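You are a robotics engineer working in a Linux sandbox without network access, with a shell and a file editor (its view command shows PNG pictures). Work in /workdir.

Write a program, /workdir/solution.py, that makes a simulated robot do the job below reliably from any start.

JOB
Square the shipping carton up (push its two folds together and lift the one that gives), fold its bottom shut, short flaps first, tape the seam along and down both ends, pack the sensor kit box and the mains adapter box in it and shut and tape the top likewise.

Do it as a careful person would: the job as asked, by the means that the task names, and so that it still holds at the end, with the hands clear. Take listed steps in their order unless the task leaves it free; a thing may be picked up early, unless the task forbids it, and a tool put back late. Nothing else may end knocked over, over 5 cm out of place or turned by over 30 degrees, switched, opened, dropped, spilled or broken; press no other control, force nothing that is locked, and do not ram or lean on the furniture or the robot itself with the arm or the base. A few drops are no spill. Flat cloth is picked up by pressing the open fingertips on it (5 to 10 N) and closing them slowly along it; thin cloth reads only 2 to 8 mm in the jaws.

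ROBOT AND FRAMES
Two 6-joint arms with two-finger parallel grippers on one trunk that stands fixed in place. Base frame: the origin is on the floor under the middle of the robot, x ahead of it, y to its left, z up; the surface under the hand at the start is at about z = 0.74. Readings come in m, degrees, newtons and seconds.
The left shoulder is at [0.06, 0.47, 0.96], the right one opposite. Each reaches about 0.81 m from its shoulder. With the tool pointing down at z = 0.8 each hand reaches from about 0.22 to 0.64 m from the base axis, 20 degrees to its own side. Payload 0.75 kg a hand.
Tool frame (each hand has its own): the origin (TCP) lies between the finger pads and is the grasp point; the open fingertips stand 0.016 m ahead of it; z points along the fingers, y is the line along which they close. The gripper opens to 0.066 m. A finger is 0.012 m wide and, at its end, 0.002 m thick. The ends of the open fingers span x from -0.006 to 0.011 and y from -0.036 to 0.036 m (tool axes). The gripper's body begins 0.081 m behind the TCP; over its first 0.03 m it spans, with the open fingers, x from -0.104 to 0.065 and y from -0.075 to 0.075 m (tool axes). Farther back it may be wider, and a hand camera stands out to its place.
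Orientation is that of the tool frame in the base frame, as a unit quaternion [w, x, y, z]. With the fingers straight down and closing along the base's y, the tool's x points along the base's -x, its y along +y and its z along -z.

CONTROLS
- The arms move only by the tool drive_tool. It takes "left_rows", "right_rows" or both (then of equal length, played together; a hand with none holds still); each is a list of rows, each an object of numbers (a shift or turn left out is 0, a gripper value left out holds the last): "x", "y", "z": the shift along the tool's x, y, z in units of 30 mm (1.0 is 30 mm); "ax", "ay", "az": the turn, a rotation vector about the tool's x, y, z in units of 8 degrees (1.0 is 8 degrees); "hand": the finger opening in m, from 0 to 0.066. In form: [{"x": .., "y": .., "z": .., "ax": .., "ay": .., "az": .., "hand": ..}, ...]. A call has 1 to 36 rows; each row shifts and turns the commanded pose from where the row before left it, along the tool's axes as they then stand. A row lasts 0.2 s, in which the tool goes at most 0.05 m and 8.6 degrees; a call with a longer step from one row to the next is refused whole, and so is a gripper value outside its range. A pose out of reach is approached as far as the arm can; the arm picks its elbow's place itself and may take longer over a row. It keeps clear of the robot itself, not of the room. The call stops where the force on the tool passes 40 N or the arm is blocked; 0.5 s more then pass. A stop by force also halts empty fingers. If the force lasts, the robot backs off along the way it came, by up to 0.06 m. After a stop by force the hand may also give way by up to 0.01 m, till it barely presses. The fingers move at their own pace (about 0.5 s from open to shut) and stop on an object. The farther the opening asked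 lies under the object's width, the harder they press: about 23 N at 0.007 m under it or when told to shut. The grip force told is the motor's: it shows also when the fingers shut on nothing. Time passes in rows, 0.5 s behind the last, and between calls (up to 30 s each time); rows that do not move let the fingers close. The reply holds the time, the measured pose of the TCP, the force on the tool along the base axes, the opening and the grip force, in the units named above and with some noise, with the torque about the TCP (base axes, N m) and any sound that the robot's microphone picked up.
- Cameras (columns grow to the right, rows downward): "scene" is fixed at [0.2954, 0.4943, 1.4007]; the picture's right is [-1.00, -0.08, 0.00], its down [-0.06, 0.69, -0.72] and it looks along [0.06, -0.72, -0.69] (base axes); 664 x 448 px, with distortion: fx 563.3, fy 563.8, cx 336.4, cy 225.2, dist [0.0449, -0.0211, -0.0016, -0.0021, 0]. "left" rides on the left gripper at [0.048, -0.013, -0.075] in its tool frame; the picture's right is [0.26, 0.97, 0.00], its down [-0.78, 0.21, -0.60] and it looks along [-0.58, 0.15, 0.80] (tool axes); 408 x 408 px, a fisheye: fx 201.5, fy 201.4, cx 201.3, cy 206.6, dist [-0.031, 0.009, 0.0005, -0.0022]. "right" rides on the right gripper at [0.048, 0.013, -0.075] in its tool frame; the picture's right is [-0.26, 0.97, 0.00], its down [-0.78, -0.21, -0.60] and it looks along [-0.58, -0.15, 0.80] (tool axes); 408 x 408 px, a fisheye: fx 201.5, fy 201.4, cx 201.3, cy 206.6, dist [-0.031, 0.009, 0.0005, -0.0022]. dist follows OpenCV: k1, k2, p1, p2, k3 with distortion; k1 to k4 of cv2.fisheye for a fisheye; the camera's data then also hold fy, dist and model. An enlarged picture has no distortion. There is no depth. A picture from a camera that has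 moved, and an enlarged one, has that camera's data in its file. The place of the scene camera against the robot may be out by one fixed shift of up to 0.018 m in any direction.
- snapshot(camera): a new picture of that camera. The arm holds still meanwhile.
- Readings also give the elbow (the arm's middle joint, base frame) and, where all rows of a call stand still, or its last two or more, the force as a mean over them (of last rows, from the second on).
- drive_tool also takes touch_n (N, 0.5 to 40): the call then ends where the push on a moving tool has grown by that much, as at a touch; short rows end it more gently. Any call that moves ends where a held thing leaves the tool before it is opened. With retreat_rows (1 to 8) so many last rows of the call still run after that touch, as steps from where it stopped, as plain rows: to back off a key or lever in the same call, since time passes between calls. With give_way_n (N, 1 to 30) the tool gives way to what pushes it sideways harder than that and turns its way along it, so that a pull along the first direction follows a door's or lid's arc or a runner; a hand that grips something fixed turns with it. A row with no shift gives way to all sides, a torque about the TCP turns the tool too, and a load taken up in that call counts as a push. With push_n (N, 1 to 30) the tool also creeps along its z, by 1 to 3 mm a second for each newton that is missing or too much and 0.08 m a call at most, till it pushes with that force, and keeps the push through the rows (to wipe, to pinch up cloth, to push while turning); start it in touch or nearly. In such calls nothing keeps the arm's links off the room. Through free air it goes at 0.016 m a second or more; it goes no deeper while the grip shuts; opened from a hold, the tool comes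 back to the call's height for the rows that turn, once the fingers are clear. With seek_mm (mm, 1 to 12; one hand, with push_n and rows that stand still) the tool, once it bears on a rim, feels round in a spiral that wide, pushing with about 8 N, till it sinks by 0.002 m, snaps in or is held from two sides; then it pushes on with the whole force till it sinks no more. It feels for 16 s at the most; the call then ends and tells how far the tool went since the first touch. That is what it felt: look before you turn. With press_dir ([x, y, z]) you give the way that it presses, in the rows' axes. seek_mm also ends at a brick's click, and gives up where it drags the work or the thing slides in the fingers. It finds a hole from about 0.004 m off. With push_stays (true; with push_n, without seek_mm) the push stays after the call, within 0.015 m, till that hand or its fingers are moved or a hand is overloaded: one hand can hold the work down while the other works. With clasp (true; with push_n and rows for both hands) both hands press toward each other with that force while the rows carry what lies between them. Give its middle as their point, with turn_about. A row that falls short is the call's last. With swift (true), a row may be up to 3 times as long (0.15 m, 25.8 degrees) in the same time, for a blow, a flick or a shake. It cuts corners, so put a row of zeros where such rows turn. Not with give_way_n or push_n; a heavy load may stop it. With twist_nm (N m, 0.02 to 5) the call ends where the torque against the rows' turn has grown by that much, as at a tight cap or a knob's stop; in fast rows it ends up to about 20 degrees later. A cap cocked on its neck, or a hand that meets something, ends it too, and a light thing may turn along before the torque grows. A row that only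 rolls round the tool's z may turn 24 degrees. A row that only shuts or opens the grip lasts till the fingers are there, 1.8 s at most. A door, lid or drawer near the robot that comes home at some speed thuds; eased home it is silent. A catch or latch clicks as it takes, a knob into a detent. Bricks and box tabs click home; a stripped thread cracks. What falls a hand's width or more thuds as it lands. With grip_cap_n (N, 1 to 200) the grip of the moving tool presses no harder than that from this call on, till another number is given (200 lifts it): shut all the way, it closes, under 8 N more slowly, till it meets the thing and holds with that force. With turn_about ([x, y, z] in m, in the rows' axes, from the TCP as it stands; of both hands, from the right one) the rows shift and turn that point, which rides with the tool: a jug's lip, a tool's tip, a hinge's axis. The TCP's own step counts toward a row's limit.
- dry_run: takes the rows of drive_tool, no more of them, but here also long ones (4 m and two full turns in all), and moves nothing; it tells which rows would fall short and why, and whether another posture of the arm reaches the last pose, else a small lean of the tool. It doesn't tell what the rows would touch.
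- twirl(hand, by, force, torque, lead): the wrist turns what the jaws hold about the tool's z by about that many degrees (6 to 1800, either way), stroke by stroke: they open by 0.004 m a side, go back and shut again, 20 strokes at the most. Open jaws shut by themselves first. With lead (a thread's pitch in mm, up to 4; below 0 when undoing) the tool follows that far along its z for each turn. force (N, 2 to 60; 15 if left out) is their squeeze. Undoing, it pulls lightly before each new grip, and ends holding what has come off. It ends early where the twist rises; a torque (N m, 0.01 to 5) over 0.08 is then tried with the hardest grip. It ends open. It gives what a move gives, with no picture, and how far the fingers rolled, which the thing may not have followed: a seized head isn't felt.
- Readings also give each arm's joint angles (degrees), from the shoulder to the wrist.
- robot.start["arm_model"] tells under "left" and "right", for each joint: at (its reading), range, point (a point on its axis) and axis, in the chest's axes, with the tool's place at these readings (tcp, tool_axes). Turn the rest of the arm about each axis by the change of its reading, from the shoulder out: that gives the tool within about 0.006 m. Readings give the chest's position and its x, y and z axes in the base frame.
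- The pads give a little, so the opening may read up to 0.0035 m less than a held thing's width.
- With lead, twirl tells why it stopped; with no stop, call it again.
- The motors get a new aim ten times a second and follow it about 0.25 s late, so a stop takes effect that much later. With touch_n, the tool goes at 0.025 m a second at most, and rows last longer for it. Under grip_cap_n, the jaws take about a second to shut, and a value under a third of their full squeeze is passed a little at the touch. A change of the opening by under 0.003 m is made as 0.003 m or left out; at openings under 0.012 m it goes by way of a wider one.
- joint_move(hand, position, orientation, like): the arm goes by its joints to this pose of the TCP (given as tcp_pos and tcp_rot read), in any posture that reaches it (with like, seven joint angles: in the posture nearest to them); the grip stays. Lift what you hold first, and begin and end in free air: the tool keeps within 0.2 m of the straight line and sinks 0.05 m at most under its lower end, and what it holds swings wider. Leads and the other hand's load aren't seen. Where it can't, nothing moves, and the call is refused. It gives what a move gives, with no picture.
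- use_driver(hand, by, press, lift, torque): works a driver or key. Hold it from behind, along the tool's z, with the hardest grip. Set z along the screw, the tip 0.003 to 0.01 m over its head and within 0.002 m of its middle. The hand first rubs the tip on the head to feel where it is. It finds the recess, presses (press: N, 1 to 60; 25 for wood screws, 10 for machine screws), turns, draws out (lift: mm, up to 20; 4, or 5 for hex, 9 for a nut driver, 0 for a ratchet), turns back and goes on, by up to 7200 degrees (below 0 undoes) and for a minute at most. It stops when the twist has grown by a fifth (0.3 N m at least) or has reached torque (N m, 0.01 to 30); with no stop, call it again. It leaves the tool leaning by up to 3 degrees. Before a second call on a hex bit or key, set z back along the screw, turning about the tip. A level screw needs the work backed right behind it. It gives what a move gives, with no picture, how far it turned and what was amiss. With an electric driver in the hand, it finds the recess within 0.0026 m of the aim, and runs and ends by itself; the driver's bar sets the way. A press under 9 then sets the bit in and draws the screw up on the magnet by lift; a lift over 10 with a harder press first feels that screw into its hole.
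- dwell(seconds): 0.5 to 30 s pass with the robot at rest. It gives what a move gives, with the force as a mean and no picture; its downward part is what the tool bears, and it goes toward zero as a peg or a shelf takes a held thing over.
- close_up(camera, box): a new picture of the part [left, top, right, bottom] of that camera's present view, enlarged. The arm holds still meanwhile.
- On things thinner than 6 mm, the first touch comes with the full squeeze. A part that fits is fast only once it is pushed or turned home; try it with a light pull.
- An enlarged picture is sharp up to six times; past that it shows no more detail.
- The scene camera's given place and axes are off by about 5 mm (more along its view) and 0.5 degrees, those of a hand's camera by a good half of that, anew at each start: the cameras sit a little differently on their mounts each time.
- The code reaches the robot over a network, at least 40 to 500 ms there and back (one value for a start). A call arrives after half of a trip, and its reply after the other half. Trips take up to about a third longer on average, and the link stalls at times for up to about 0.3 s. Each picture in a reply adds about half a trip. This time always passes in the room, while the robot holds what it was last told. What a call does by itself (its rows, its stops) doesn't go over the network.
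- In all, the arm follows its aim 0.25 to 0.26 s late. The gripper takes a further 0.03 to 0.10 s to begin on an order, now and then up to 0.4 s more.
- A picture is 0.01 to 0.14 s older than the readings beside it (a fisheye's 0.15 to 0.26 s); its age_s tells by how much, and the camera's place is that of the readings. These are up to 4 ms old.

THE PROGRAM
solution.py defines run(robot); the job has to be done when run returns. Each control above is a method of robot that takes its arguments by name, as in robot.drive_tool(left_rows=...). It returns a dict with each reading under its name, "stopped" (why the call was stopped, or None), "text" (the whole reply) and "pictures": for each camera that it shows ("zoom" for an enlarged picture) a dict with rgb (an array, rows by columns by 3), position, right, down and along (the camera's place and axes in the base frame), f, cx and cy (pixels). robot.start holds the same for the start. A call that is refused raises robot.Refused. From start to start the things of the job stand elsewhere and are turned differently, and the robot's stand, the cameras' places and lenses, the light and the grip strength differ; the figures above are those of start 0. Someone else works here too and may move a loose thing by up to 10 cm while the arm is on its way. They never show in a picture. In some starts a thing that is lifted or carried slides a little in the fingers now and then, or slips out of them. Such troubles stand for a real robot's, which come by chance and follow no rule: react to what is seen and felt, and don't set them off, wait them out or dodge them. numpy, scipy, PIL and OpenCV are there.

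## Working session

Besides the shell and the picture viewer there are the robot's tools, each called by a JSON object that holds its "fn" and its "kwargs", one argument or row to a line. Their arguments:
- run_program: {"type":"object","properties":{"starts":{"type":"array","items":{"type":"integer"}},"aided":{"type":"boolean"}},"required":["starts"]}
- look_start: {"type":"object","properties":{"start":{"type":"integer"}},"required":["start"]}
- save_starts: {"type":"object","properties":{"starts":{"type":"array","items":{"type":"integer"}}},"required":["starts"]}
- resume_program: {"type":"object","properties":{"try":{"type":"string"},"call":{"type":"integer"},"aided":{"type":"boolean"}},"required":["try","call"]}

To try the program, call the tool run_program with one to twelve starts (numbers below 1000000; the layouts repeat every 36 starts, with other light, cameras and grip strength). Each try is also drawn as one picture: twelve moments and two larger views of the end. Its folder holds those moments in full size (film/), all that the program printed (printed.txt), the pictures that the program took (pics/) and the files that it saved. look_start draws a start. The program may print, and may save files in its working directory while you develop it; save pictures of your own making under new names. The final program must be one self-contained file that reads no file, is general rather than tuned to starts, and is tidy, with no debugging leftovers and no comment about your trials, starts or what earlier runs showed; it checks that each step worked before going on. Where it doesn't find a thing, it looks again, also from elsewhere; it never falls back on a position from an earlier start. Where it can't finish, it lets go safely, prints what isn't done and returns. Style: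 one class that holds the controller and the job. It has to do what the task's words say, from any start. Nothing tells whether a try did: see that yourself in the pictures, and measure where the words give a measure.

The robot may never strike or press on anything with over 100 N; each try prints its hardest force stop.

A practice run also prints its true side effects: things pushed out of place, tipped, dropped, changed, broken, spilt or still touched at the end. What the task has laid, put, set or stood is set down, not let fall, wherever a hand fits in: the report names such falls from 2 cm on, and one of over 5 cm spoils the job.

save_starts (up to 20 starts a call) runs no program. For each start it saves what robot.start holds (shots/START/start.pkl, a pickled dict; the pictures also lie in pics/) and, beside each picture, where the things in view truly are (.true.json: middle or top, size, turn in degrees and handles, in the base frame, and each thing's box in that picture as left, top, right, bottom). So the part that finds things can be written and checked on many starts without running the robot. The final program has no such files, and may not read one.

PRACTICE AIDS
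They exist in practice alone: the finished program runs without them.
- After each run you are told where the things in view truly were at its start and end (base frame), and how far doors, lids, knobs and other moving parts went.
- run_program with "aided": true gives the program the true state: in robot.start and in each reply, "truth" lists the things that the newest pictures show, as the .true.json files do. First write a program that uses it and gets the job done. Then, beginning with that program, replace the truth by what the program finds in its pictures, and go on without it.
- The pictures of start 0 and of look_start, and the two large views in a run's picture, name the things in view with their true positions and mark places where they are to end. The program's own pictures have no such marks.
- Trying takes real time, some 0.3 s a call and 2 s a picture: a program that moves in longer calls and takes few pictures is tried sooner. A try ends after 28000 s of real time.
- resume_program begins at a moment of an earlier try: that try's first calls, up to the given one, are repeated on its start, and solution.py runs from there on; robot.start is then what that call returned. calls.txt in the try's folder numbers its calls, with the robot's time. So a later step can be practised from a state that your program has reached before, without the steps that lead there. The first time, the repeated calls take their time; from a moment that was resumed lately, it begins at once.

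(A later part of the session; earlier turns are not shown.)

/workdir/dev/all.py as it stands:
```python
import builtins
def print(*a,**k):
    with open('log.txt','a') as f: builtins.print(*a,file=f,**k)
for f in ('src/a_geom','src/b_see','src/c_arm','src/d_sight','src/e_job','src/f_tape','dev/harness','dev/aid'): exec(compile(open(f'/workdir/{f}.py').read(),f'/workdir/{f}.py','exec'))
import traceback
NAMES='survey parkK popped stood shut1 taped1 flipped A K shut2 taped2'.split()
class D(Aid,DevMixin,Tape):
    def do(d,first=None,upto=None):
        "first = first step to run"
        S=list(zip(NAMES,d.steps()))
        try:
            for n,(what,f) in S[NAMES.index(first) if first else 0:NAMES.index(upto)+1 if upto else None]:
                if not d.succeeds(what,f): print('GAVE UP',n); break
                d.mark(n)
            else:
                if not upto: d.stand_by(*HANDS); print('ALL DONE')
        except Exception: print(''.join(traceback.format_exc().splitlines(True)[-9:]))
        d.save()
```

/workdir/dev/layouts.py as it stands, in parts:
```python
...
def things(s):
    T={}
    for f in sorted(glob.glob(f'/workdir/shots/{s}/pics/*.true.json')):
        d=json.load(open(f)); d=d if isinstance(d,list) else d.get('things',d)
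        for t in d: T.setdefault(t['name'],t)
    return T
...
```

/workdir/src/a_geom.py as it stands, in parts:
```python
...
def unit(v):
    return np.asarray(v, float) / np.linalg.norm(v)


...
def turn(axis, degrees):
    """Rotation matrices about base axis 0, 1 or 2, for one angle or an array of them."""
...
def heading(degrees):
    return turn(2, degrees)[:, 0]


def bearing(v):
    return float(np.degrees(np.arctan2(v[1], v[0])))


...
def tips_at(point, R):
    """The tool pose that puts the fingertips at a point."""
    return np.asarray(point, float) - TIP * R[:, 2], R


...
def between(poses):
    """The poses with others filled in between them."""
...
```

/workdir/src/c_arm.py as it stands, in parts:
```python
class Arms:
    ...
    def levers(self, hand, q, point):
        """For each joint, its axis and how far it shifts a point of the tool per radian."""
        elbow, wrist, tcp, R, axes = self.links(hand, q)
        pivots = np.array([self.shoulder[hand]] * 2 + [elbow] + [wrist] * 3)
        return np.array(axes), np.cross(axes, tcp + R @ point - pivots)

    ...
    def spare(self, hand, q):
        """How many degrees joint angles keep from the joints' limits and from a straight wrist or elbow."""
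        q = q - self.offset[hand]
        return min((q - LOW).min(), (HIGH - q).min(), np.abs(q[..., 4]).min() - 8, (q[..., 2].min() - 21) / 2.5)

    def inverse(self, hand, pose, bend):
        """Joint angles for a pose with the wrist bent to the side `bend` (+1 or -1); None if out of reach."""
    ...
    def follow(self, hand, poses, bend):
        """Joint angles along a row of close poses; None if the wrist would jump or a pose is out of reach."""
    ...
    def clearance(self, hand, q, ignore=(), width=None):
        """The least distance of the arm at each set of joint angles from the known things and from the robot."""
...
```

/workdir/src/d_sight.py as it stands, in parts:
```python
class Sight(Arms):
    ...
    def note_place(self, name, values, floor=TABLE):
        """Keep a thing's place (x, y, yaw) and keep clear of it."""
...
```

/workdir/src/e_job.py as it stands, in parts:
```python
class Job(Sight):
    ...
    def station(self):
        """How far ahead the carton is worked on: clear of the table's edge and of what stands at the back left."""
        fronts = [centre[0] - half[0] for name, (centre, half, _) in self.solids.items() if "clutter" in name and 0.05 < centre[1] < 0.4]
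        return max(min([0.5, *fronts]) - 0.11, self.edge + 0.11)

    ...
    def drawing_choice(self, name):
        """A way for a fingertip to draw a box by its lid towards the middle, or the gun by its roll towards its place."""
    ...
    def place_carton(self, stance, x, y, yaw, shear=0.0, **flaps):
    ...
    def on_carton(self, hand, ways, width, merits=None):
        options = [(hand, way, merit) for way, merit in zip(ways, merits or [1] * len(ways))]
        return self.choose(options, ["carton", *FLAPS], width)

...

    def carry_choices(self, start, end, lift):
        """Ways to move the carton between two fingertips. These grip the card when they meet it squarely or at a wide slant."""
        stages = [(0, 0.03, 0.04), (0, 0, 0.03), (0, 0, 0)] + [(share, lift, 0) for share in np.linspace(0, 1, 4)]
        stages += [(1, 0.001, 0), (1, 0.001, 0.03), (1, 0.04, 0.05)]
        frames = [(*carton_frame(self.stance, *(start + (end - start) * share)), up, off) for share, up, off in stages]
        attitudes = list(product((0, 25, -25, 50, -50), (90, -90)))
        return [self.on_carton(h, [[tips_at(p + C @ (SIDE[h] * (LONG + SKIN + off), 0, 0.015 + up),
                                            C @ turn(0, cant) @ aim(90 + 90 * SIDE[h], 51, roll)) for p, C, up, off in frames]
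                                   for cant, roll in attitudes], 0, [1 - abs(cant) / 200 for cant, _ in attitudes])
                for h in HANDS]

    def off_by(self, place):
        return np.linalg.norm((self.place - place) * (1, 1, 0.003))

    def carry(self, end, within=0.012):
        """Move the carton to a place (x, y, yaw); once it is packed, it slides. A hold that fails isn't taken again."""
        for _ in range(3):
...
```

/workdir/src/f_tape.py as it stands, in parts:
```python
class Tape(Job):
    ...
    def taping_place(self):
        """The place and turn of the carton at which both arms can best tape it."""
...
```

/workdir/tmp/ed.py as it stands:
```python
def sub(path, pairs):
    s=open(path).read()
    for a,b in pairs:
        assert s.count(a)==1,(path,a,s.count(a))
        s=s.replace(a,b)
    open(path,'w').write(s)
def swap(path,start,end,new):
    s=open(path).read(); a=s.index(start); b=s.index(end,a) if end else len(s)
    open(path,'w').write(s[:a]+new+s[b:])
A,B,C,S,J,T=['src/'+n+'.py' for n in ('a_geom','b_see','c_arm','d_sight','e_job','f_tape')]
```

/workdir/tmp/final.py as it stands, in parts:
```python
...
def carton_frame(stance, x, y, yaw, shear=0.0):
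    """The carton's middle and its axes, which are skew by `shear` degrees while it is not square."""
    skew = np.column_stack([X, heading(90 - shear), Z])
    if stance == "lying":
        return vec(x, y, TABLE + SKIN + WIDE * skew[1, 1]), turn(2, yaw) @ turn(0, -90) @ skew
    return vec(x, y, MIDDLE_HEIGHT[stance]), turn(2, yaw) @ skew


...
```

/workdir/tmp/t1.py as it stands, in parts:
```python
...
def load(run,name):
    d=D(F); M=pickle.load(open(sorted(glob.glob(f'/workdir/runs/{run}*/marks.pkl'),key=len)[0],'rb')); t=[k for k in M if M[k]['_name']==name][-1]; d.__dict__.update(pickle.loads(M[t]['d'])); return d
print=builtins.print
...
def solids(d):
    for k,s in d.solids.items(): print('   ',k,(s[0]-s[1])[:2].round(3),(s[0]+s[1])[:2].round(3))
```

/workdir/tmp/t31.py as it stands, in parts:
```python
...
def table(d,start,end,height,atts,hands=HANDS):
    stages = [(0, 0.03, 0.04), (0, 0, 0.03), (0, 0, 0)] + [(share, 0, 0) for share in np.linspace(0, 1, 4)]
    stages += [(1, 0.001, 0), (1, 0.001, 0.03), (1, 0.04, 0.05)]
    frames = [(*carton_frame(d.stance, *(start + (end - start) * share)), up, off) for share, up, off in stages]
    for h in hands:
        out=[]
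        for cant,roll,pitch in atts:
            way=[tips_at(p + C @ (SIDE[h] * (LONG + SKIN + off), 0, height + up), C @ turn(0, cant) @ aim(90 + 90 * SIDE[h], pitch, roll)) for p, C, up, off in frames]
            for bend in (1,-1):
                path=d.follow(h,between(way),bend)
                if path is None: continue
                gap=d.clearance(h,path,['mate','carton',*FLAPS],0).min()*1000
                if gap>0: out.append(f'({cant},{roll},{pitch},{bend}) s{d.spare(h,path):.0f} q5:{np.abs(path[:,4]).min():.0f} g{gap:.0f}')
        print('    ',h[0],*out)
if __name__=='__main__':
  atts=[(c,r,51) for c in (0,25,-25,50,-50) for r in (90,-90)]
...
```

{"fn": "run_program", "kwargs": {
  "starts": [44,38,45]
}}

```text
start 44: the program ran to its end; ended at 142 s after 74 calls; force stops 0; side effects: none; picture: runs/123_start44/film.png
truly, at the start (base frame, m): shipping carton middle [0.301, -0.06, 0.742], turned -86.0 degrees; sensor kit box middle [0.557, 0.033, 0.76], turned 124.0 degrees; shipping carton inside top [0.256, -0.063, 0.818], turned -86.0 degrees; mains adapter box middle [0.351, 0.135, 0.76], turned 126.0 degrees; blue patch plug middle [0.422, 0.248, 0.746], turned -90.0 degrees; shipping carton back wall middle [0.31, -0.21, 0.751], turned to 178.0 degrees (shut 90.0, open 0.0); shipping carton left wall middle [0.299, -0.03, 0.748], turned to 2.0 degrees (shut 90.0, open 0.0); shipping carton back top flap middle [0.399, -0.204, 0.751], turned to 0.0 degrees (shut 90.0, open 0.0); shipping carton front top flap middle [0.389, -0.055, 0.742], turned to 0.0 degrees (shut 90.0, open 0.0); blue patch lead middle [0.313, 0.272, 0.743]; blue patch plug middle [0.422, 0.296, 0.746], turned -90.0 degrees; shipping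 carton left top flap middle [0.384, -0.025, 0.748], turned to 0.0 degrees (shut 90.0, open 0.0); shipping carton back bottom flap middle [0.222, -0.216, 0.751], turned to 0.0 degrees (shut 90.0, open 0.0); shipping carton front bottom flap middle [0.212, -0.066, 0.742], turned to 0.0 degrees (shut 90.0, open 0.0); shipping carton left bottom flap middle [0.214, -0.036, 0.748], turned to 0.0 degrees (shut 90.0, open 0.0); black patch plug middle [0.422, 0.352, 0.746], turned -90.0 degrees
truly, at the end (base frame, m): shipping carton middle [0.303, -0.066, 0.742], turned -86.0 degrees; sensor kit box middle [0.557, 0.033, 0.76], turned 124.0 degrees; shipping carton inside top [0.258, -0.069, 0.818], turned -86.0 degrees; mains adapter box middle [0.351, 0.135, 0.76], turned 126.0 degrees; shipping carton left wall middle [0.3, -0.036, 0.748], turned to 2.0 degrees (shut 90.0, open 0.0); shipping carton left top flap middle [0.385, -0.029, 0.748], turned to 0.0 degrees (shut 90.0, open 0.0); shipping carton front top flap middle [0.391, -0.059, 0.742], turned to 0.1 degrees (shut 90.0, open 0.0); shipping carton left bottom flap middle [0.216, -0.042, 0.748], turned to 0.0 degrees (shut 90.0, open 0.0); shipping carton front bottom flap middle [0.214, -0.072, 0.742], turned to 0.0 degrees (shut 90.0, open 0.0); shipping carton back wall middle [0.313, -0.215, 0.751], turned to 178.0 degrees (shut 90.0, open 0.0); shipping carton back top flap middle [0.402, -0.209, 0.751], turned to 0.0 degrees (shut 90.0, open 0.0); shipping carton back bottom flap middle [0.225, -0.222, 0.751], turned to 0.0 degrees (shut 90.0, open 0.0); blue patch plug middle [0.422, 0.248, 0.746], turned -90.0 degrees; blue patch lead middle [0.313, 0.272, 0.743]; red tape gun middle [0.445, -0.442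, 0.769], turned 10.0 degrees; blue patch plug middle [0.422, 0.296, 0.746], turned -90.0 degrees
truly, parts that move: shipping carton back wall turns from 90 (shut) to 0 (open) degrees: 178 at the start, 178 to 178 on the way, 178 at the end; shipping carton left wall turns from 90 (shut) to 0 (open) degrees: 2 at the start, 2 to 2 on the way, 2 at the end; shipping carton back top flap turns from 90 (shut) to 0 (open) degrees: 0 at the start, 0 to 0 on the way, 0 at the end; shipping carton front top flap turns from 90 (shut) to 0 (open) degrees: 0 at the start, 0 to 0.1 on the way, 0.1 at the end; shipping carton left top flap turns from 90 (shut) to 0 (open) degrees: 0 at the start, 0 to 0 on the way, 0 at the end; shipping carton back bottom flap turns from 90 (shut) to 0 (open) degrees: 0 at the start, 0 to 0 on the way, 0 at the end; shipping carton front bottom flap turns from 90 (shut) to 0 (open) degrees: 0 at the start, 0 to 0 on the way, 0 at the end; shipping carton left bottom flap turns from 90 (shut) to 0 (open) degrees: 0 at the start, 0 to 0 on the way, 0 at the end

start 38: the program ran to its end; ended at 130 s after 68 calls; force stops 0; side effects: none; picture: runs/123_start38/film.png
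truly, at the start (base frame, m): shipping carton middle [0.431, -0.063, 0.742], turned -93.0 degrees; sensor kit box middle [0.597, 0.17, 0.76], turned -23.0 degrees; shipping carton inside top [0.387, -0.061, 0.818], turned -93.0 degrees; mains adapter box middle [0.41, 0.118, 0.76], turned -165.0 degrees; shipping carton left bottom flap middle [0.348, -0.029, 0.748], turned to 0.0 degrees (shut 90.0, open 0.0); shipping carton front bottom flap middle [0.343, -0.059, 0.742], turned to 0.0 degrees (shut 90.0, open 0.0); burnt power module middle [0.341, 0.89, 0.749], turned -84.0 degrees; shipping carton back bottom flap middle [0.336, -0.209, 0.751], turned to 0.0 degrees (shut 90.0, open 0.0); shipping carton left wall middle [0.433, -0.033, 0.748], turned to 2.0 degrees (shut 90.0, open 0.0); shipping carton back wall middle [0.425, -0.213, 0.751], turned to 178.0 degrees (shut 90.0, open 0.0); long thumb nut middle [0.34, 1.006, 0.797], turned -90.0 degrees; green patch plug middle [0.422, 0.504, 0.746], turned -90.0 degrees; green patch lead middle [0.313, 0.48, 0.743]; shipping carton left top flap middle [0.517, -0.037, 0.748], turned to 0.0 degrees (shut 90.0, open 0.0); shipping carton front top flap middle [0.52, -0.067, 0.742], turned to 0.0 degrees (shut 90.0, open 0.0); shipping carton back top flap middle [0.514, -0.217, 0.751], turned to 0.0 degrees (shut 90.0, open 0.0)
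truly, at the end (base frame, m): shipping carton middle [0.435, -0.072, 0.742], turned -93.0 degrees; sensor kit box middle [0.597, 0.17, 0.76], turned -23.0 degrees; shipping carton inside top [0.39, -0.07, 0.819], turned -93.0 degrees; mains adapter box middle [0.41, 0.118, 0.76], turned -165.0 degrees; shipping carton left bottom flap middle [0.352, -0.037, 0.748], turned to 0.4 degrees (shut 90.0, open 0.0); shipping carton front bottom flap middle [0.346, -0.067, 0.742], turned to -0.0 degrees (shut 90.0, open 0.0); shipping carton left wall middle [0.437, -0.042, 0.748], turned to 2.0 degrees (shut 90.0, open 0.0); shipping carton back bottom flap middle [0.338, -0.217, 0.751], turned to 0.0 degrees (shut 90.0, open 0.0); shipping carton back wall middle [0.427, -0.222, 0.751], turned to 178.0 degrees (shut 90.0, open 0.0); shipping carton left top flap middle [0.521, -0.047, 0.748], turned to 0.0 degrees (shut 90.0, open 0.0); shipping carton front top flap middle [0.524, -0.077, 0.742], turned to 0.0 degrees (shut 90.0, open 0.0); shipping carton back top flap middle [0.515, -0.227, 0.751], turned to 0.0 degrees (shut 90.0, open 0.0); blue patch plug middle [0.422, 0.248, 0.746], turned -90.0 degrees; blue patch lead middle [0.313, 0.272, 0.743]; red tape gun middle [0.434, -0.464, 0.769], turned 14.0 degrees; blue patch plug middle [0.422, 0.296, 0.746], turned -90.0 degrees
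truly, parts that move: shipping carton left bottom flap turns from 90 (shut) to 0 (open) degrees: 0 at the start, 0 to 0.6 on the way, 0.4 at the end; shipping carton front bottom flap turns from 90 (shut) to 0 (open) degrees: 0 at the start, -0.1 to 0 on the way, -0 at the end; shipping carton back bottom flap turns from 90 (shut) to 0 (open) degrees: 0 at the start, 0 to 0 on the way, 0 at the end; shipping carton left wall turns from 90 (shut) to 0 (open) degrees: 2 at the start, 2 to 2 on the way, 2 at the end; shipping carton back wall turns from 90 (shut) to 0 (open) degrees: 178 at the start, 178 to 178 on the way, 178 at the end; shipping carton left top flap turns from 90 (shut) to 0 (open) degrees: 0 at the start, 0 to 0 on the way, 0 at the end; shipping carton front top flap turns from 90 (shut) to 0 (open) degrees: 0 at the start, 0 to 0 on the way, 0 at the end; shipping carton back top flap turns from 90 (shut) to 0 (open) degrees: 0 at the start, 0 to 0 on the way, 0 at the end

start 45: the program ran to its end; ended at 144 s after 72 calls; force stops 0; side effects: none; picture: runs/123_start45/film.png
truly, at the start (base frame, m): sensor kit box middle [0.631, 0.087, 0.76], turned 86.0 degrees; shipping carton inside top [0.406, -0.058, 0.818], turned -90.0 degrees; mains adapter box middle [0.5, 0.184, 0.76], turned 149.0 degrees; shipping carton back bottom flap middle [0.36, -0.208, 0.751], turned to 0.0 degrees (shut 90.0, open 0.0); blue patch plug middle [0.472, 0.298, 0.746], turned -90.0 degrees; shipping carton right bottom flap middle [0.364, -0.238, 0.744], turned to -0.0 degrees (shut 90.0, open 0.0); shipping carton front bottom flap middle [0.361, -0.058, 0.742], turned to 0.0 degrees (shut 90.0, open 0.0); blue patch lead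 middle [0.363, 0.322, 0.743]; shipping carton left bottom flap middle [0.366, -0.028, 0.748], turned to 0.0 degrees (shut 90.0, open 0.0); shipping carton back wall middle [0.449, -0.209, 0.751], turned to 178.0 degrees (shut 90.0, open 0.0); blue patch plug middle [0.472, 0.346, 0.746], turned -90.0 degrees; shipping carton right wall middle [0.449, -0.239, 0.744], turned to 2.0 degrees (shut 90.0, open 0.0); shipping carton left wall middle [0.45, -0.029, 0.748], turned to 2.0 degrees (shut 90.0, open 0.0); black patch plug middle [0.472, 0.402, 0.746], turned -90.0 degrees; shipping carton left top flap middle [0.535, -0.029, 0.748], turned to 0.0 degrees (shut 90.0, open 0.0); shipping carton back top flap middle [0.538, -0.209, 0.751], turned to 0.0 degrees (shut 90.0, open 0.0)
truly, at the end (base frame, m): shipping carton middle [0.453, -0.063, 0.742], turned -91.0 degrees; sensor kit box middle [0.631, 0.087, 0.76], turned 86.0 degrees; shipping carton inside top [0.408, -0.062, 0.819], turned -91.0 degrees; mains adapter box middle [0.5, 0.184, 0.76], turned 149.0 degrees; shipping carton left bottom flap middle [0.368, -0.032, 0.748], turned to 0.4 degrees (shut 90.0, open 0.0); shipping carton front bottom flap middle [0.364, -0.062, 0.742], turned to -0.1 degrees (shut 90.0, open 0.0); shipping carton left wall middle [0.453, -0.033, 0.748], turned to 2.0 degrees (shut 90.0, open 0.0); shipping carton back bottom flap middle [0.363, -0.212, 0.751], turned to 0.0 degrees (shut 90.0, open 0.0); shipping carton right bottom flap middle [0.366, -0.242, 0.744], turned to -0.0 degrees (shut 90.0, open 0.0); shipping carton back wall middle [0.452, -0.213, 0.751], turned to 178.0 degrees (shut 90.0, open 0.0); shipping carton left top flap middle [0.538, -0.034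, 0.748], turned to 0.0 degrees (shut 90.0, open 0.0); shipping carton front top flap middle [0.542, -0.064, 0.742], turned to 0.0 degrees (shut 90.0, open 0.0); shipping carton right wall middle [0.451, -0.243, 0.744], turned to 2.0 degrees (shut 90.0, open 0.0); shipping carton back top flap middle [0.54, -0.214, 0.751], turned to 0.0 degrees (shut 90.0, open 0.0); shipping carton right top flap middle [0.536, -0.244, 0.744], turned to -0.0 degrees (shut 90.0, open 0.0); blue patch plug middle [0.472, 0.298, 0.746], turned -90.0 degrees
truly, parts that move: shipping carton back bottom flap turns from 90 (shut) to 0 (open) degrees: 0 at the start, 0 to 0 on the way, 0 at the end; shipping carton right bottom flap turns from 90 (shut) to 0 (open) degrees: -0 at the start, -0 to -0 on the way, -0 at the end; shipping carton front bottom flap turns from 90 (shut) to 0 (open) degrees: 0 at the start, -0.1 to 0 on the way, -0.1 at the end; shipping carton left bottom flap turns from 90 (shut) to 0 (open) degrees: 0 at the start, 0 to 0.6 on the way, 0.4 at the end; shipping carton back wall turns from 90 (shut) to 0 (open) degrees: 178 at the start, 178 to 178 on the way, 178 at the end; shipping carton right wall turns from 90 (shut) to 0 (open) degrees: 2 at the start, 2 to 2 on the way, 2 at the end; shipping carton left wall turns from 90 (shut) to 0 (open) degrees: 2 at the start, 2 to 2 on the way, 2 at the end; shipping carton left top flap turns from 90 (shut) to 0 (open) degrees: 0 at the start, 0 to 0 on the way, 0 at the end
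```

```bash
cd /workdir; for s in 44 38 45; do cat runs/123_start$s/log.txt | grep -v "g err\|recheck\|found" | cut -c1-200; done
```

```text
25 90 [ 0  0 -1] [ 0 -1 -1] [ 0 -1 -2] [-1 -2 -1] bias [ 0.4 -0.3 -0.5  0.3  0.1  0.1] q [  59.   38.   94. -106.  -16.   38.]
      aim 22 is 20 [-2.  4.  3.]
      aim 13 is 14 [-2.  6.  5.]
      aim 2 is 15 [-2.  7. 13.]
      aim -8 is 15 [-4.  8. 20.]
-25 -90 [ 0 -1  0] [-1 -2  0] [-3 -2  0] [ 0 -1 -1] bias [ 0.1 -0.5 -0.6  0.4  0.1 -0.7] q [ 75.  43.  83. 118. -38. -32.]
      aim 22 is 23 [-1.  5.  2.]
      aim 12 is 12 [-1.  6.  4.]
      aim 2 is 11 [-1.  6.  9.]
      aim -8 is 11 [-3.  8. 15.]
50 90 [0 0 1] [2 2 2] [0 1 0] [0 1 1] bias [-0.  -0.8  0.   0.8 -0.2 -0.2] q [ 51.  43.  94. -80. -39.  23.]
      aim 23 is 25 [-2.  3.  5.]
      aim 12 is 25 [-2.  4.  9.]
      aim 2 is 25 [-2.  6. 16.]
      aim -8 is 26 [-4.  8. 20.]
start 38 offset now [-0.3 -0.3  0.1 -0.1  1.8  1.7] then [-0.4 -0.2 -0.1 -0.3  2.1  1.8]
25 90 [0 0 1] [0 0 2] [1 1 2] [-1  0  2] bias [ 0.2 -1.  -0.1  0.7  0.2 -0.4] q [  58.   38.   94. -107.  -16.   39.]
      aim 22 is 25 [-2.  3.  4.]
      aim 13 is 18 [-2.  4.  6.]
      aim 2 is 18 [-3.  8. 12.]
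      aim -8 is 18 [-3.  8. 18.]
-25 -90 [ 1 -1  1] [-2 -1  2] [-2 -1 -1] [-1  0  0] bias [ 0.1 -0.7 -0.3  0.2  0.  -0.1] q [ 75.  43.  84. 118. -38. -31.]
      aim 22 is 22 [-1.  5.  3.]
      aim 12 is 18 [-2.  5.  7.]
      aim 2 is 18 [-3.  9. 13.]
      aim -8 is 18 [-3.  7. 18.]
50 90 [ 0  0 -2] [-1  3 -1] [ 1  3 -1] [-1  2 -2] bias [ 0.  -0.5 -0.2  0.6 -0.1 -0.1] q [ 51.  44.  94. -80. -39.  23.]
      aim 23 is 22 [-2.  4.  2.]
      aim 12 is 21 [-2.  5.  8.]
      aim 2 is 21 [-4.  5. 14.]
      aim -8 is 20 [-5. 10. 21.]
start 45 offset now [-0.3 -0.2 -0.  -0.1  2.  -0.3] then [-0.3 -0.3  0.   0.   2.1 -0.2]
25 90 [1 0 1] [3 1 3] [2 1 2] [1 0 1] bias [-0.1 -0.9 -0.2  1.   0.1 -0.6] q [  58.   38.   94. -105.  -16.   37.]
      aim 22 is 24 [-1.  5.  4.]
      aim 13 is 17 [-2.  4.  5.]
      aim 2 is 16 [-2.  7. 12.]
      aim -8 is 16 [-4.  7. 16.]
-25 -90 [ 0  0 -1] [-2 -2  1] [-2 -2  0] [-2  0  0] bias [ 0.1 -0.8 -0.3  0.3  0.1 -0.4] q [ 75.  43.  84. 118. -37. -31.]
      aim 22 is 23 [-2.  6.  2.]
      aim 12 is 13 [-2.  6.  3.]
      aim 2 is 6 [-2.  7.  5.]
      aim -8 is 6 [-3.  8. 11.]
50 90 [ 0  1 -1] [0 1 1] [0 2 2] [-1  2  2] bias [ 0.1 -0.9 -0.1  0.5 -0.   0.1] q [ 51.  43.  94. -80. -39.  23.]
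      aim 23 is 24 [-3.  4.  4.]
      aim 12 is 19 [-3.  3.  6.]
      aim 2 is 19 [-2.  4. 11.]
      aim -8 is 19 [-2.  6. 16.]
```

```bash
cd /workdir && cat > tmp/t32.py <<'E'
exec(open('/workdir/tmp/t1.py').read())
import warnings; warnings.simplefilter('ignore')
d=load('121_start44','shut2')
for place in ((.378,-.016,85),(.39,-.155,127)):
  p,C=carton_frame('upright',*place)
  for h,cant,roll,bend in (('left',25,90,-1),('left',-25,-90,-1),('left',50,90,-1),('left',0,90,-1),('right',0,90,1)):
    pose=tips_at(p + C @ (SIDE[h]*(LONG + SKIN), 0, 0.015), C @ turn(0, cant) @ aim(90+90*SIDE[h], 51, roll))
    q=d.inverse(h,pose,bend)
    if q is None: continue
    J=d.levers(h,q,TIP*Z)[1]@C
    K=J.T@np.diag(1/STIFFNESS)@J*1000
    print(place,h,cant,q.round(),'\n',K.round(1).tolist())
E
python tmp/t32.py; grep -n "slant\|squarely" -r hist/*.py | head -2; grep -rn "slip\|slid" NOTES* notes* 2>/dev/null | head
```

```text
(0.378, -0.016, 85) left 25 [  31.   42.   87. -128.  -65.    7.] 
 [[3.4, -2.3, -0.6], [-2.3, 4.1, -0.4], [-0.6, -0.4, 1.6]]
(0.378, -0.016, 85) left -25 [ 41.  26. 119. -70. -19. 104.] 
 [[3.8, -2.7, -0.9], [-2.7, 3.5, -0.6], [-0.9, -0.6, 1.8]]
(0.378, -0.016, 85) left 50 [  28.   56.   68. -125.  -88.   24.] 
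 [[3.4, -2.2, -0.4], [-2.2, 3.7, -0.2], [-0.4, -0.2, 1.8]]
(0.378, -0.016, 85) left 0 [  36.   31.  104. -121.  -39.  -15.] 
 [[3.3, -2.6, -0.6], [-2.6, 4.3, -0.6], [-0.6, -0.6, 1.6]]
(0.378, -0.016, 85) right 0 [ 35.  24. 117.  71.  31. -21.] 
 [[2.3, 2.1, 0.7], [2.1, 4.5, -0.5], [0.7, -0.5, 1.4]]
(0.39, -0.155, 127) left 25 [  58.   38.   94. -108.  -16.   39.] 
 [[1.3, 1.8, -1.1], [1.8, 8.5, 0.1], [-1.1, 0.1, 2.2]]
(0.39, -0.155, 127) left -25 [ 75.  43.  84. 118. -38. -31.] 
 [[1.1, 0.9, -1.0], [0.9, 8.7, 0.2], [-1.0, 0.2, 2.2]]
(0.39, -0.155, 127) left 50 [ 51.  44.  94. -80. -39.  22.] 
 [[1.2, 1.8, -0.9], [1.8, 8.3, 0.4], [-0.9, 0.4, 2.5]]
(0.39, -0.155, 127) left 0 [ 67.  38.  90. 147. -16. 133.] 
 [[1.3, 0.9, -1.3], [0.9, 8.3, 0.6], [-1.3, 0.6, 2.5]]
(0.39, -0.155, 127) right 0 [ 14.  42.  83.  37.  76. -38.] 
 [[5.2, -0.2, 0.2], [-0.2, 1.6, -0.5], [0.2, -0.5, 1.4]]
hist/26031527.py:1227:        """Ways to move the carton between two fingertips. These grip the card when they meet it squarely or at a wide slant."""
hist/26042804.py:1227:        """Ways to move the carton between two fingertips. These grip the card when they meet it squarely or at a wide slant."""
```

```bash
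cd /workdir && cat > tmp/t33.py <<'E'
src=open('/workdir/tmp/t31.py').read().split("if __name__")[0]
exec(src.replace("if gap>0:","if gap>-8:"))
atts=[(c,r,p) for c in (0,12,25,38,50,62,-25,-38,-50) for r in (90,-90) for p in (51,62)]
d=load('121_start44','shut2'); solids(d)
for a,b in [((.305,-.135,140),(.33,-.155,127)),((.305,-.135,140),(.39,-.155,127)),((.378,-.016,85),(.39,-.155,127))]:
    d.place_carton('upright',*a)
    for hh in (0.015,0.0):
        print(a,b,hh); table(d,vec(*a),vec(*b),hh,atts,['left'])
E
python tmp/t33.py; cat runs/122_start124/printed.txt | head
```

```text
    deck [-0.43 -0.8 ] [0.17 0.8 ]
    clutter 21 [ 0.32  -0.815] [ 0.75  -0.685]
    clutter 22 [ 0.54 -0.71] [ 0.97 -0.68]
    clutter 32 [ 0.66  -0.705] [ 1.09 -0.63]
    clutter 51 [ 0.655 -0.655] [ 1.085 -0.535]
    clutter 165 [ 0.65 -0.25] [1.08  0.035]
    clutter 260 [0.52 0.23] [0.95 0.51]
    clutter 287 [0.54  0.485] [0.97  0.645]
    clutter 291 [0.565 0.62 ] [0.995 0.665]
    back [ 0.69 -0.8 ] [0.99 0.8 ]
    carton [ 0.269 -0.094] [0.487 0.063]
    left [0.307 0.016] [0.46  0.091]
    right [ 0.296 -0.123] [ 0.449 -0.048]
    near [ 0.225 -0.05 ] [0.439 0.025]
    far [ 0.319 -0.057] [0.533 0.018]
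    tape gun [ 0.424 -0.498] [ 0.596 -0.371]
    handle [ 0.289 -0.493] [ 0.429 -0.463]
(0.305, -0.135, 140) (0.33, -0.155, 127) 0.015
     l (0,90,62,1) s17 q5:28 g-4 (0,90,62,-1) s7 q5:28 g-4 (0,-90,62,1) s17 q5:28 g-4 (0,-90,62,-1) s7 q5:28 g-4 (12,90,62,1) s10 q5:21 g-1 (12,-90,62,1) s10 q5:21 g-1 (25,90,62,-1) s3 q5:8 g1 (25,-90,62,-1) s3 q5:8 g1 (38,90,62,1) s3 q5:14 g4 (38,90,62,-1) s8 q5:14 g4 (38,-90,62,1) s3 q5:14 g4 (38,-90,62,-1) s8 q5:14 g4 (50,90,62,1) s2 q5:28 g-2 (50,90,62,-1) s23 q5:28 g-2 (50,-90,62,1) s17 q5:28 g-2 (50,-90,62,-1) s2 q5:28 g-2
(0.305, -0.135, 140) (0.33, -0.155, 127) 0.0
     l (12,90,62,1) s8 q5:18 g-6 (12,-90,62,1) s8 q5:18 g-6 (25,90,62,-1) s1 q5:6 g-7 (25,-90,62,-1) s1 q5:6 g-7 (38,90,62,1) s4 q5:14 g-7 (38,90,62,-1) s9 q5:14 g-7 (38,-90,62,1) s4 q5:14 g-7 (38,-90,62,-1) s6 q5:14 g-7
(0.305, -0.135, 140) (0.39, -0.155, 127) 0.015
     l (0,90,62,1) s18 q5:29 g-4 (0,90,62,-1) s1 q5:29 g-4 (0,-90,62,1) s18 q5:29 g-4 (0,-90,62,-1) s1 q5:29 g-4 (12,90,62,1) s11 q5:22 g-1 (12,-90,62,1) s11 q5:22 g-1 (25,90,62,-1) s3 q5:8 g1 (25,-90,62,-1) s3 q5:8 g1 (38,90,62,1) s3 q5:14 g4 (38,90,62,-1) s8 q5:14 g4 (38,-90,62,1) s3 q5:14 g4 (38,-90,62,-1) s8 q5:14 g4 (50,90,62,1) s2 q5:28 g-2 (50,90,62,-1) s21 q5:28 g-2 (50,-90,62,1) s17 q5:28 g-2 (50,-90,62,-1) s2 q5:28 g-2
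(0.305, -0.135, 140) (0.39, -0.155, 127) 0.0
     l (12,90,62,1) s9 q5:20 g-6 (12,-90,62,1) s9 q5:20 g-6 (25,90,62,-1) s1 q5:6 g-7 (25,-90,62,-1) s1 q5:6 g-7 (38,90,62,1) s4 q5:14 g-7 (38,90,62,-1) s9 q5:14 g-7 (38,-90,62,1) s4 q5:14 g-7 (38,-90,62,-1) s6 q5:14 g-7
(0.378, -0.016, 85) (0.39, -0.155, 127) 0.015
     l (0,-90,62,1) s15 q5:26 g57 (12,90,51,-1) s1 q5:6 g53 (12,90,62,-1) s10 q5:25 g62 (12,-90,62,1) s14 q5:25 g42 (25,90,51,-1) s10 q5:15 g39 (25,90,62,1) s5 q5:28 g48 (25,90,62,-1) s22 q5:28 g48 (25,-90,51,1) s5 q5:15 g12 (25,-90,62,1) s17 q5:28 g32 (25,-90,62,-1) s5 q5:28 g32 (38,90,51,1) s3 q5:28 g23 (38,90,51,-1) s19 q5:28 g23 (38,90,62,1) s12 q5:36 g37 (38,90,62,-1) s13 q5:36 g37 (38,-90,51,1) s17 q5:28 g4 (38,-90,51,-1) s3 q5:28 g4 (38,-90,62,1) s16 q5:36 g25 (38,-90,62,-1) s12 q5:36 g25 (50,90,51,1) s7 q5:39 g-2 (50,90,51,-1) s9 q5:39 g-2 (50,90,62,1) s8 q5:46 g17 (50,90,62,-1) s2 q5:46 g17 (50,-90,51,1) s12 q5:39 g-8 (50,-90,51,-1) s7 q5:39 g-8 (50,-90,62,1) s8 q5:46 g16 (50,-90,62,-1) s2 q5:46 g16 (-25,-90,51,-1) s3 q5:8 g33 (-38,-90,51,-1) s17 q5:22 g14 (-38,-90,62,-1) s5 q5:10 g23 (-50,-90,51,-1) s16 q5:36 g4 (-50,-90,62,-1) s10 q5:28 g10
(0.378, -0.016, 85) (0.39, -0.155, 127) 0.0
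     l (0,-90,62,1) s13 q5:24 g51 (12,90,62,-1) s11 q5:23 g51 (12,-90,62,1) s12 q5:23 g39 (25,90,51,-1) s10 q5:15 g37 (25,90,62,1) s4 q5:26 g44 (25,90,62,-1) s21 q5:26 g44 (25,-90,51,1) s5 q5:15 g9 (25,-90,62,1) s16 q5:26 g27 (25,-90,62,-1) s4 q5:26 g27 (38,90,51,1) s2 q5:28 g14 (38,90,51,-1) s18 q5:28 g14 (38,90,62,1) s10 q5:35 g28 (38,90,62,-1) s15 q5:35 g28 (38,-90,51,1) s17 q5:28 g-3 (38,-90,51,-1) s2 q5:28 g-3 (38,-90,62,1) s15 q5:35 g19 (38,-90,62,-1) s10 q5:35 g19 (50,90,62,1) s6 q5:46 g9 (50,90,62,-1) s3 q5:46 g9 (50,-90,62,1) s6 q5:46 g9 (50,-90,62,-1) s3 q5:46 g9 (-25,-90,51,-1) s5 q5:11 g24 (-38,-90,51,-1) s19 q5:24 g10 (-38,-90,62,-1) s7 q5:13 g17 (-50,-90,51,-1) s14 q5:38 g-2 (-50,-90,62,-1) s8 q5:30 g5
Could not tape its top: no hand can reach.
Could not tape its top: no room to tape the carton.
Could not tape its top: no room to tape the carton.
Could not tape its top: no room to tape the carton.
Could not tape its top: no room to tape the carton.
Not done: tape its top.
```

```bash
cd /workdir && cat > tmp/e.py <<'E'
from ed import *
swap(J,"    def carry_choices","    def off_by",'''    def carry_choices(self, start, end, lift):
        """Ways to move the carton between two fingertips. These grip the card when they meet it squarely or at a wide slant.

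        Where room is short, the fingers come steeper and nearer."""
        stages = [(0, 0.03, 0.04), (0, 0, 0.03), (0, 0, 0)] + [(share, lift, 0) for share in np.linspace(0, 1, 4)]
        stages += [(1, 0.001, 0), (1, 0.001, 0.03), (1, 0.04, 0.05)]
        frames = [(*carton_frame(self.stance, *(start + (end - start) * share)), up, off) for share, up, off in stages]
        slants = (51, 0.015 * (self.stance == "inverted"), 1), (62, 0.015, 0.5)
        holds = list(product(slants, (0, 25, -25, 38, -38, 50, -50), (90, -90)))
        return [self.on_carton(h, [[tips_at(p + C @ (SIDE[h] * (LONG + SKIN + off * room), 0, height + up),
                                            C @ turn(0, cant) @ aim(90 + 90 * SIDE[h], pitch, roll)) for p, C, up, off in frames]
                                   for (pitch, height, room), cant, roll in holds],
                               0, [room * (1 - abs(cant) / 300) for (_, _, room), cant, _ in holds])
                for h in HANDS]

''')
E
PYTHONPATH=tmp python tmp/e.py; cat > tmp/t34.py <<'E'
exec(open('/workdir/tmp/t1.py').read())
import re,warnings,io,contextlib; warnings.simplefilter('ignore')
def att(d,ch):
    out=[]
    for h,way,bend,sc in ch:
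        if h is None: out.append('NONE'); continue
        M=d.carton[1].T@way[2][1]
        best=min(product((0,25,-25,38,-38,50,-50),(90,-90),(51,62)),key=lambda a:np.linalg.norm(turn(0,a[0])@aim(90+90*SIDE[h],a[2],a[1])-M))
        out.append(f'{best} {sc:.1f} q5 {np.abs(d.follow(h,between(way),bend)[:,4]).min():.0f}')
    return ' | '.join(out)
for run in sorted(glob.glob('/workdir/runs/121_start*')+glob.glob('/workdir/runs/118_start*'))[int(sys.argv[1])::4]:
  L=open(run+'/log.txt').read(); out=[]
  for mk in ('shut1','shut2'):
    if 'MARK '+mk not in L: continue
    d=load(run.split('/')[-1],mk); t0=time.time()
    with contextlib.redirect_stdout(io.StringIO()): new=d.taping_place()
    out.append(f'{mk} {np.round(new,3).tolist()} {att(d,d.carry_choices(d.place,vec(*new),0.015*(mk=="shut1")))} {time.time()-t0:.1f}s')
  print(run[-2:],*out,sep='  ')
if sys.argv[1]=='0':
  d=load('121_start44','shut2'); d.place_carton('upright',.305,-.135,140); print(att(d,d.carry_choices(d.place,vec(.34,-.155,127),0)))
E
nproc; for i in 0 1 2 3; do python tmp/t34.py $i > tmp/o$i.txt & done; wait; cat tmp/o[0-3].txt | sort
```

```text
2
(38, 90, 62) 3.4 q5 15 | (0, 90, 51) 11.8 q5 68
17  shut1 [0.39, -0.155, 127.0] (0, -90, 51) 11.8 q5 21 | (0, 90, 51) 11.9 q5 38 0.2s  shut2 [0.39, -0.155, 127.0] (38, 90, 51) 10.1 q5 28 | (0, 90, 51) 11.8 q5 28 0.3s
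18  shut1 [0.39, -0.155, 127.0] (0, -90, 51) 11.9 q5 21 | (0, 90, 51) 11.8 q5 35 0.3s  shut2 [0.39, -0.155, 127.0] (38, 90, 51) 10.2 q5 28 | (0, 90, 51) 11.8 q5 33 0.5s
22  shut1 [0.39, -0.155, 127.0] (0, -90, 51) 11.9 q5 22 | (0, 90, 51) 11.9 q5 30 0.2s  shut2 [0.39, -0.155, 127.0] (38, 90, 51) 10.1 q5 28 | (0, 90, 51) 11.7 q5 29 0.3s
23  shut1 [0.36, -0.155, 127.0] (0, -90, 51) 11.8 q5 19 | (0, 90, 51) 11.8 q5 36 0.3s  shut2 [0.36, -0.155, 127.0] (38, 90, 51) 8.1 q5 26 | (0, 90, 51) 11.7 q5 29 0.6s
24  shut1 [0.39, -0.155, 127.0] (0, -90, 51) 11.9 q5 21 | (0, 90, 51) 11.8 q5 36 0.2s
25  shut1 [0.39, -0.155, 127.0] (0, -90, 51) 11.8 q5 21 | (0, 90, 51) 11.8 q5 36 0.2s  shut2 [0.39, -0.155, 127.0] (38, 90, 51) 10.2 q5 28 | (0, 90, 51) 11.8 q5 33 0.5s
26  shut1 [0.35, -0.155, 127.0] (0, -90, 51) 11.7 q5 18 | (0, 90, 51) 11.8 q5 34 0.2s  shut2 [0.375, -0.155, 127.0] (-25, -90, 51) 8.0 q5 14 | (0, 90, 51) 11.7 q5 29 1.0s
27  shut1 [0.415, -0.155, 127.0] (0, -90, 51) 11.9 q5 23 | (0, 90, 51) 11.8 q5 34 0.5s  shut2 [0.415, -0.155, 127.0] (38, -90, 51) 10.3 q5 30 | (0, 90, 51) 11.8 q5 36 0.6s
28  shut1 [0.39, -0.155, 127.0] (0, -90, 51) 11.9 q5 22 | (0, 90, 51) 11.9 q5 32 0.2s  shut2 [0.39, -0.135, 127.0] (38, -90, 51) 10.3 q5 29 | (0, 90, 51) 11.8 q5 32 1.9s
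29  shut1 [0.39, -0.155, 127.0] (0, -90, 51) 11.8 q5 21 | (0, 90, 51) 11.9 q5 36 0.3s  shut2 [0.39, -0.155, 127.0] (38, -90, 51) 10.3 q5 28 | (0, 90, 51) 11.8 q5 32 0.3s
30  shut1 [0.39, -0.155, 127.0] (0, -90, 51) 11.9 q5 22 | (0, 90, 51) 11.8 q5 34 0.3s
31  shut1 [0.355, -0.155, 127.0] (0, -90, 51) 11.8 q5 18 | (0, 90, 51) 11.8 q5 37 0.3s
36
37  shut1 [0.39, -0.155, 127.0] (0, -90, 51) 11.9 q5 22 | (0, 90, 51) 11.9 q5 36 0.3s  shut2 [0.39, -0.155, 127.0] (38, 90, 51) 10.1 q5 28 | (0, 90, 51) 11.8 q5 27 0.4s
38  shut1 [0.39, -0.155, 127.0] (0, -90, 51) 11.8 q5 21 | (0, 90, 51) 11.8 q5 36 0.3s  shut2 [0.39, -0.155, 127.0] (-38, -90, 51) 8.3 q5 19 | (0, 90, 51) 11.8 q5 32 0.5s
39  shut1 [0.39, -0.155, 127.0] (0, -90, 51) 11.9 q5 21 | (0, 90, 51) 11.8 q5 34 0.3s  shut2 [0.39, -0.155, 127.0] (38, 90, 51) 9.5 q5 28 | (0, 90, 51) 11.8 q5 33 0.5s
40  shut1 [0.39, -0.155, 127.0] (0, -90, 51) 11.9 q5 21 | (0, 90, 51) 11.8 q5 35 0.2s  shut2 [0.39, -0.155, 127.0] (38, -90, 51) 10.3 q5 28 | (0, 90, 51) 11.8 q5 32 0.3s
41  shut1 [0.39, -0.155, 127.0] (0, -90, 51) 11.9 q5 22 | (0, 90, 51) 11.9 q5 31 0.3s  shut2 [0.39, -0.155, 127.0] (38, -90, 51) 10.3 q5 28 | (0, 90, 51) 11.8 q5 33 0.5s
42  shut1 [0.39, -0.155, 127.0] (0, -90, 51) 11.8 q5 21 | (0, 90, 51) 11.9 q5 37 0.3s  shut2 [0.39, -0.155, 127.0] (38, 90, 51) 10.1 q5 28 | (0, 90, 51) 11.8 q5 34 0.5s
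43  shut1 [0.39, -0.155, 127.0] (0, -90, 51) 11.9 q5 22 | (0, 90, 51) 11.9 q5 30 0.3s  shut2 [0.39, -0.155, 127.0] (38, -90, 51) 10.3 q5 28 | (0, 90, 51) 11.8 q5 33 0.5s
44  shut1 [0.39, -0.155, 127.0] (0, -90, 51) 11.9 q5 22 | (0, 90, 51) 11.9 q5 34 0.3s  shut2 [0.39, -0.155, 127.0] (25, 90, 51) 10.5 q5 15 | (0, 90, 51) 11.8 q5 30 0.3s
45  shut1 [0.39, -0.155, 127.0] (0, -90, 51) 11.8 q5 21 | (0, 90, 51) 11.9 q5 36 0.3s  shut2 [0.39, -0.155, 127.0] (38, -90, 51) 10.3 q5 28 | (0, 90, 51) 11.8 q5 31 0.4s
46  shut1 [0.39, -0.155, 127.0] (0, -90, 51) 11.9 q5 21 | (0, 90, 51) 11.8 q5 34 0.3s  shut2 [0.365, -0.155, 127.0] (38, -90, 51) 10.3 q5 26 | (-38, 90, 51) 9.6 q5 28 1.1s
47  shut1 [0.39, -0.155, 127.0] (0, -90, 51) 11.8 q5 21 | (0, 90, 51) 11.9 q5 38 0.3s  shut2 [0.39, -0.155, 127.0] (38, 90, 51) 10.2 q5 28 | (0, 90, 51) 11.8 q5 33 0.5s
```

```bash
cd /workdir && cat > tmp/t35.py <<'E'
exec(open('/workdir/tmp/t1.py').read())
import warnings; warnings.simplefilter('ignore')
for run in ('113_start12','113_start13'):
    d=load(run,'survey'); print(run,{k:(v[0].round(3).tolist(),round(v[1])) for k,v in d.things.items()},d.edge); solids(d)
    for pos in ((0.672,0.113,11),(0.723,0.065,11),(0.70,0.0,60),(0.74,0.1,100)):
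        d.note_place(KIT,pos); centre,yaw=d.things[KIT]
        pull = 0.08 * unit(vec(d.station(), 0.05, centre[2]) - centre)
        ahead = heading(yaw) * np.sign(heading(yaw) @ pull) * BOXES[KIT][0]
        res=[]
        for h,lead,swing,pitch,roll in product(HANDS,(0.15,0.36,0.43),(0,-25,25),(45,39,32,26),(90,-90,0)):
            point=centre + Z * 0.02 + ahead * lead
            R = aim(bearing(point - d.shoulder[h]) + swing, pitch, roll)
            moves = (Z * 0.04 - 0.04 * R[:, 2], Z * 0.025, 0 * Z, pull, pull + Z * 0.04, pull + Z * 0.05 - 0.05 * R[:, 2])
            way=[tips_at(point + move, R) for move in moves]
            for bend in (1,-1):
                p=d.follow(h,between(way),bend)
                if p is None: continue
                g={n:round(1000*d.clearance(h,p,['mate']+[x for x in d.solids if x!=n],0).min()) for n in ['-']+list(d.solids) if n not in (KIT,'handle')}
                n=min(g,key=g.get); res.append((min(d.spare(h,p)+2,g[n]),h[0],lead,swing,pitch,roll,round(d.spare(h,p)),n,g[n]))
        print('  ',pos,round(d.drawing_choice(KIT)[3],1),len(res),[r[1:] for r in sorted(res,key=lambda r:-r[0])[:5]])
E
python tmp/t35.py; cat runs/122_start120/printed.txt
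```

```text
113_start12 {'flat carton': ([0.389, -0.175, 0.747], -76), 'tape gun': ([0.343, -0.506, 0.769], 3), 'sensor kit box': ([0.672, 0.11, 0.76], 11), 'mains adapter box': ([0.446, 0.097, 0.76], 165)} 0.1999999999999999
    deck [-0.43 -0.8 ] [0.17 0.8 ]
    flat carton [ 0.209 -0.3  ] [ 0.569 -0.05 ]
    tape gun [ 0.413 -0.543] [ 0.585 -0.416]
    handle [ 0.273 -0.521] [ 0.413 -0.491]
    sensor kit box [0.617 0.083] [0.727 0.137]
    mains adapter box [0.405 0.072] [0.487 0.122]
    clutter 3 [ 0.315 -0.815] [ 0.745 -0.775]
    clutter 27 [ 0.225 -0.8  ] [ 0.655 -0.655]
    clutter 47 [ 0.66 -0.68] [ 1.09  -0.555]
    clutter 48 [ 0.68 -0.58] [ 1.11 -0.55]
    clutter 141 [ 0.62  -0.335] [ 1.05  -0.085]
    clutter 160 [ 0.615 -0.1  ] [1.045 0.01 ]
    clutter 227 [0.515 0.21 ] [0.945 0.345]
    clutter 241 [0.535 0.32 ] [0.965 0.415]
    clutter 291 [0.555 0.39 ] [0.985 0.665]
    back [ 0.7 -0.8] [1.  0.8]
   (0.672, 0.113, 11) 8.2 139 [('l', 0.43, 25, 45, 90, 13, 'mains adapter box', 16), ('l', 0.43, 25, 45, 0, 13, 'clutter 227', 19), ('l', 0.43, 25, 45, 0, 13, 'clutter 227', 19), ('l', 0.36, 25, 45, 90, 12, 'mains adapter box', 16), ('l', 0.36, 25, 45, 0, 12, 'clutter 227', 18)]
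   (0.723, 0.065, 11) 0 0 []
   (0.7, 0.0, 60) 0 0 []
   (0.74, 0.1, 100) 0 0 []
113_start13 {'flat carton': ([0.31, -0.044, 0.747], -81), 'tape gun': ([0.323, -0.432, 0.769], 16), 'sensor kit box': ([0.648, 0.103, 0.76], 168), 'mains adapter box': ([0.453, 0.115, 0.76], 89)} 0.1999999999999999
    deck [-0.43 -0.8 ] [0.17 0.8 ]
    flat carton [ 0.13  -0.169] [0.49  0.081]
    tape gun [ 0.383 -0.436] [ 0.555 -0.309]
    handle [ 0.253 -0.447] [ 0.393 -0.417]
    sensor kit box [0.593 0.076] [0.703 0.13 ]
    mains adapter box [0.412 0.09 ] [0.494 0.14 ]
    clutter 26 [ 0.235 -0.815] [ 0.665 -0.66 ]
    clutter 27 [ 0.355 -0.685] [ 0.785 -0.655]
    clutter 51 [ 0.675 -0.68 ] [ 1.105 -0.535]
    clutter 149 [ 0.615 -0.3  ] [ 1.045 -0.045]
    clutter 266 [0.505 0.22 ] [0.935 0.54 ]
    clutter 290 [0.545 0.515] [0.975 0.66 ]
    clutter 291 [0.57  0.635] [1.    0.665]
    back [ 0.7 -0.8] [1.  0.8]
   (0.672, 0.113, 11) 8.2 134 [('l', 0.43, 25, 45, 90, 13, 'mains adapter box', 16), ('l', 0.43, 25, 45, 0, 13, 'mains adapter box', 20), ('l', 0.43, 25, 45, 0, 13, 'mains adapter box', 20), ('l', 0.36, 25, 45, 90, 12, 'mains adapter box', 16), ('l', 0.36, 25, 45, 0, 12, 'mains adapter box', 20)]
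   (0.723, 0.065, 11) 0 0 []
   (0.7, 0.0, 60) 0 0 []
   (0.74, 0.1, 100) 0 0 []
Could not set the two boxes aside: no hand can reach.
Could not set the two boxes aside: no hand can reach.
Could not set the two boxes aside: no hand can reach.
Could not set the two boxes aside: no hand can reach.
Could not set the two boxes aside: no hand can reach.
Not done: set the two boxes aside; square the carton up; stand it on its top; fold its bottom shut; tape its bottom; turn it over; pack the mains adapter box; pack the sensor kit box; fold its top shut; tape its top.
```

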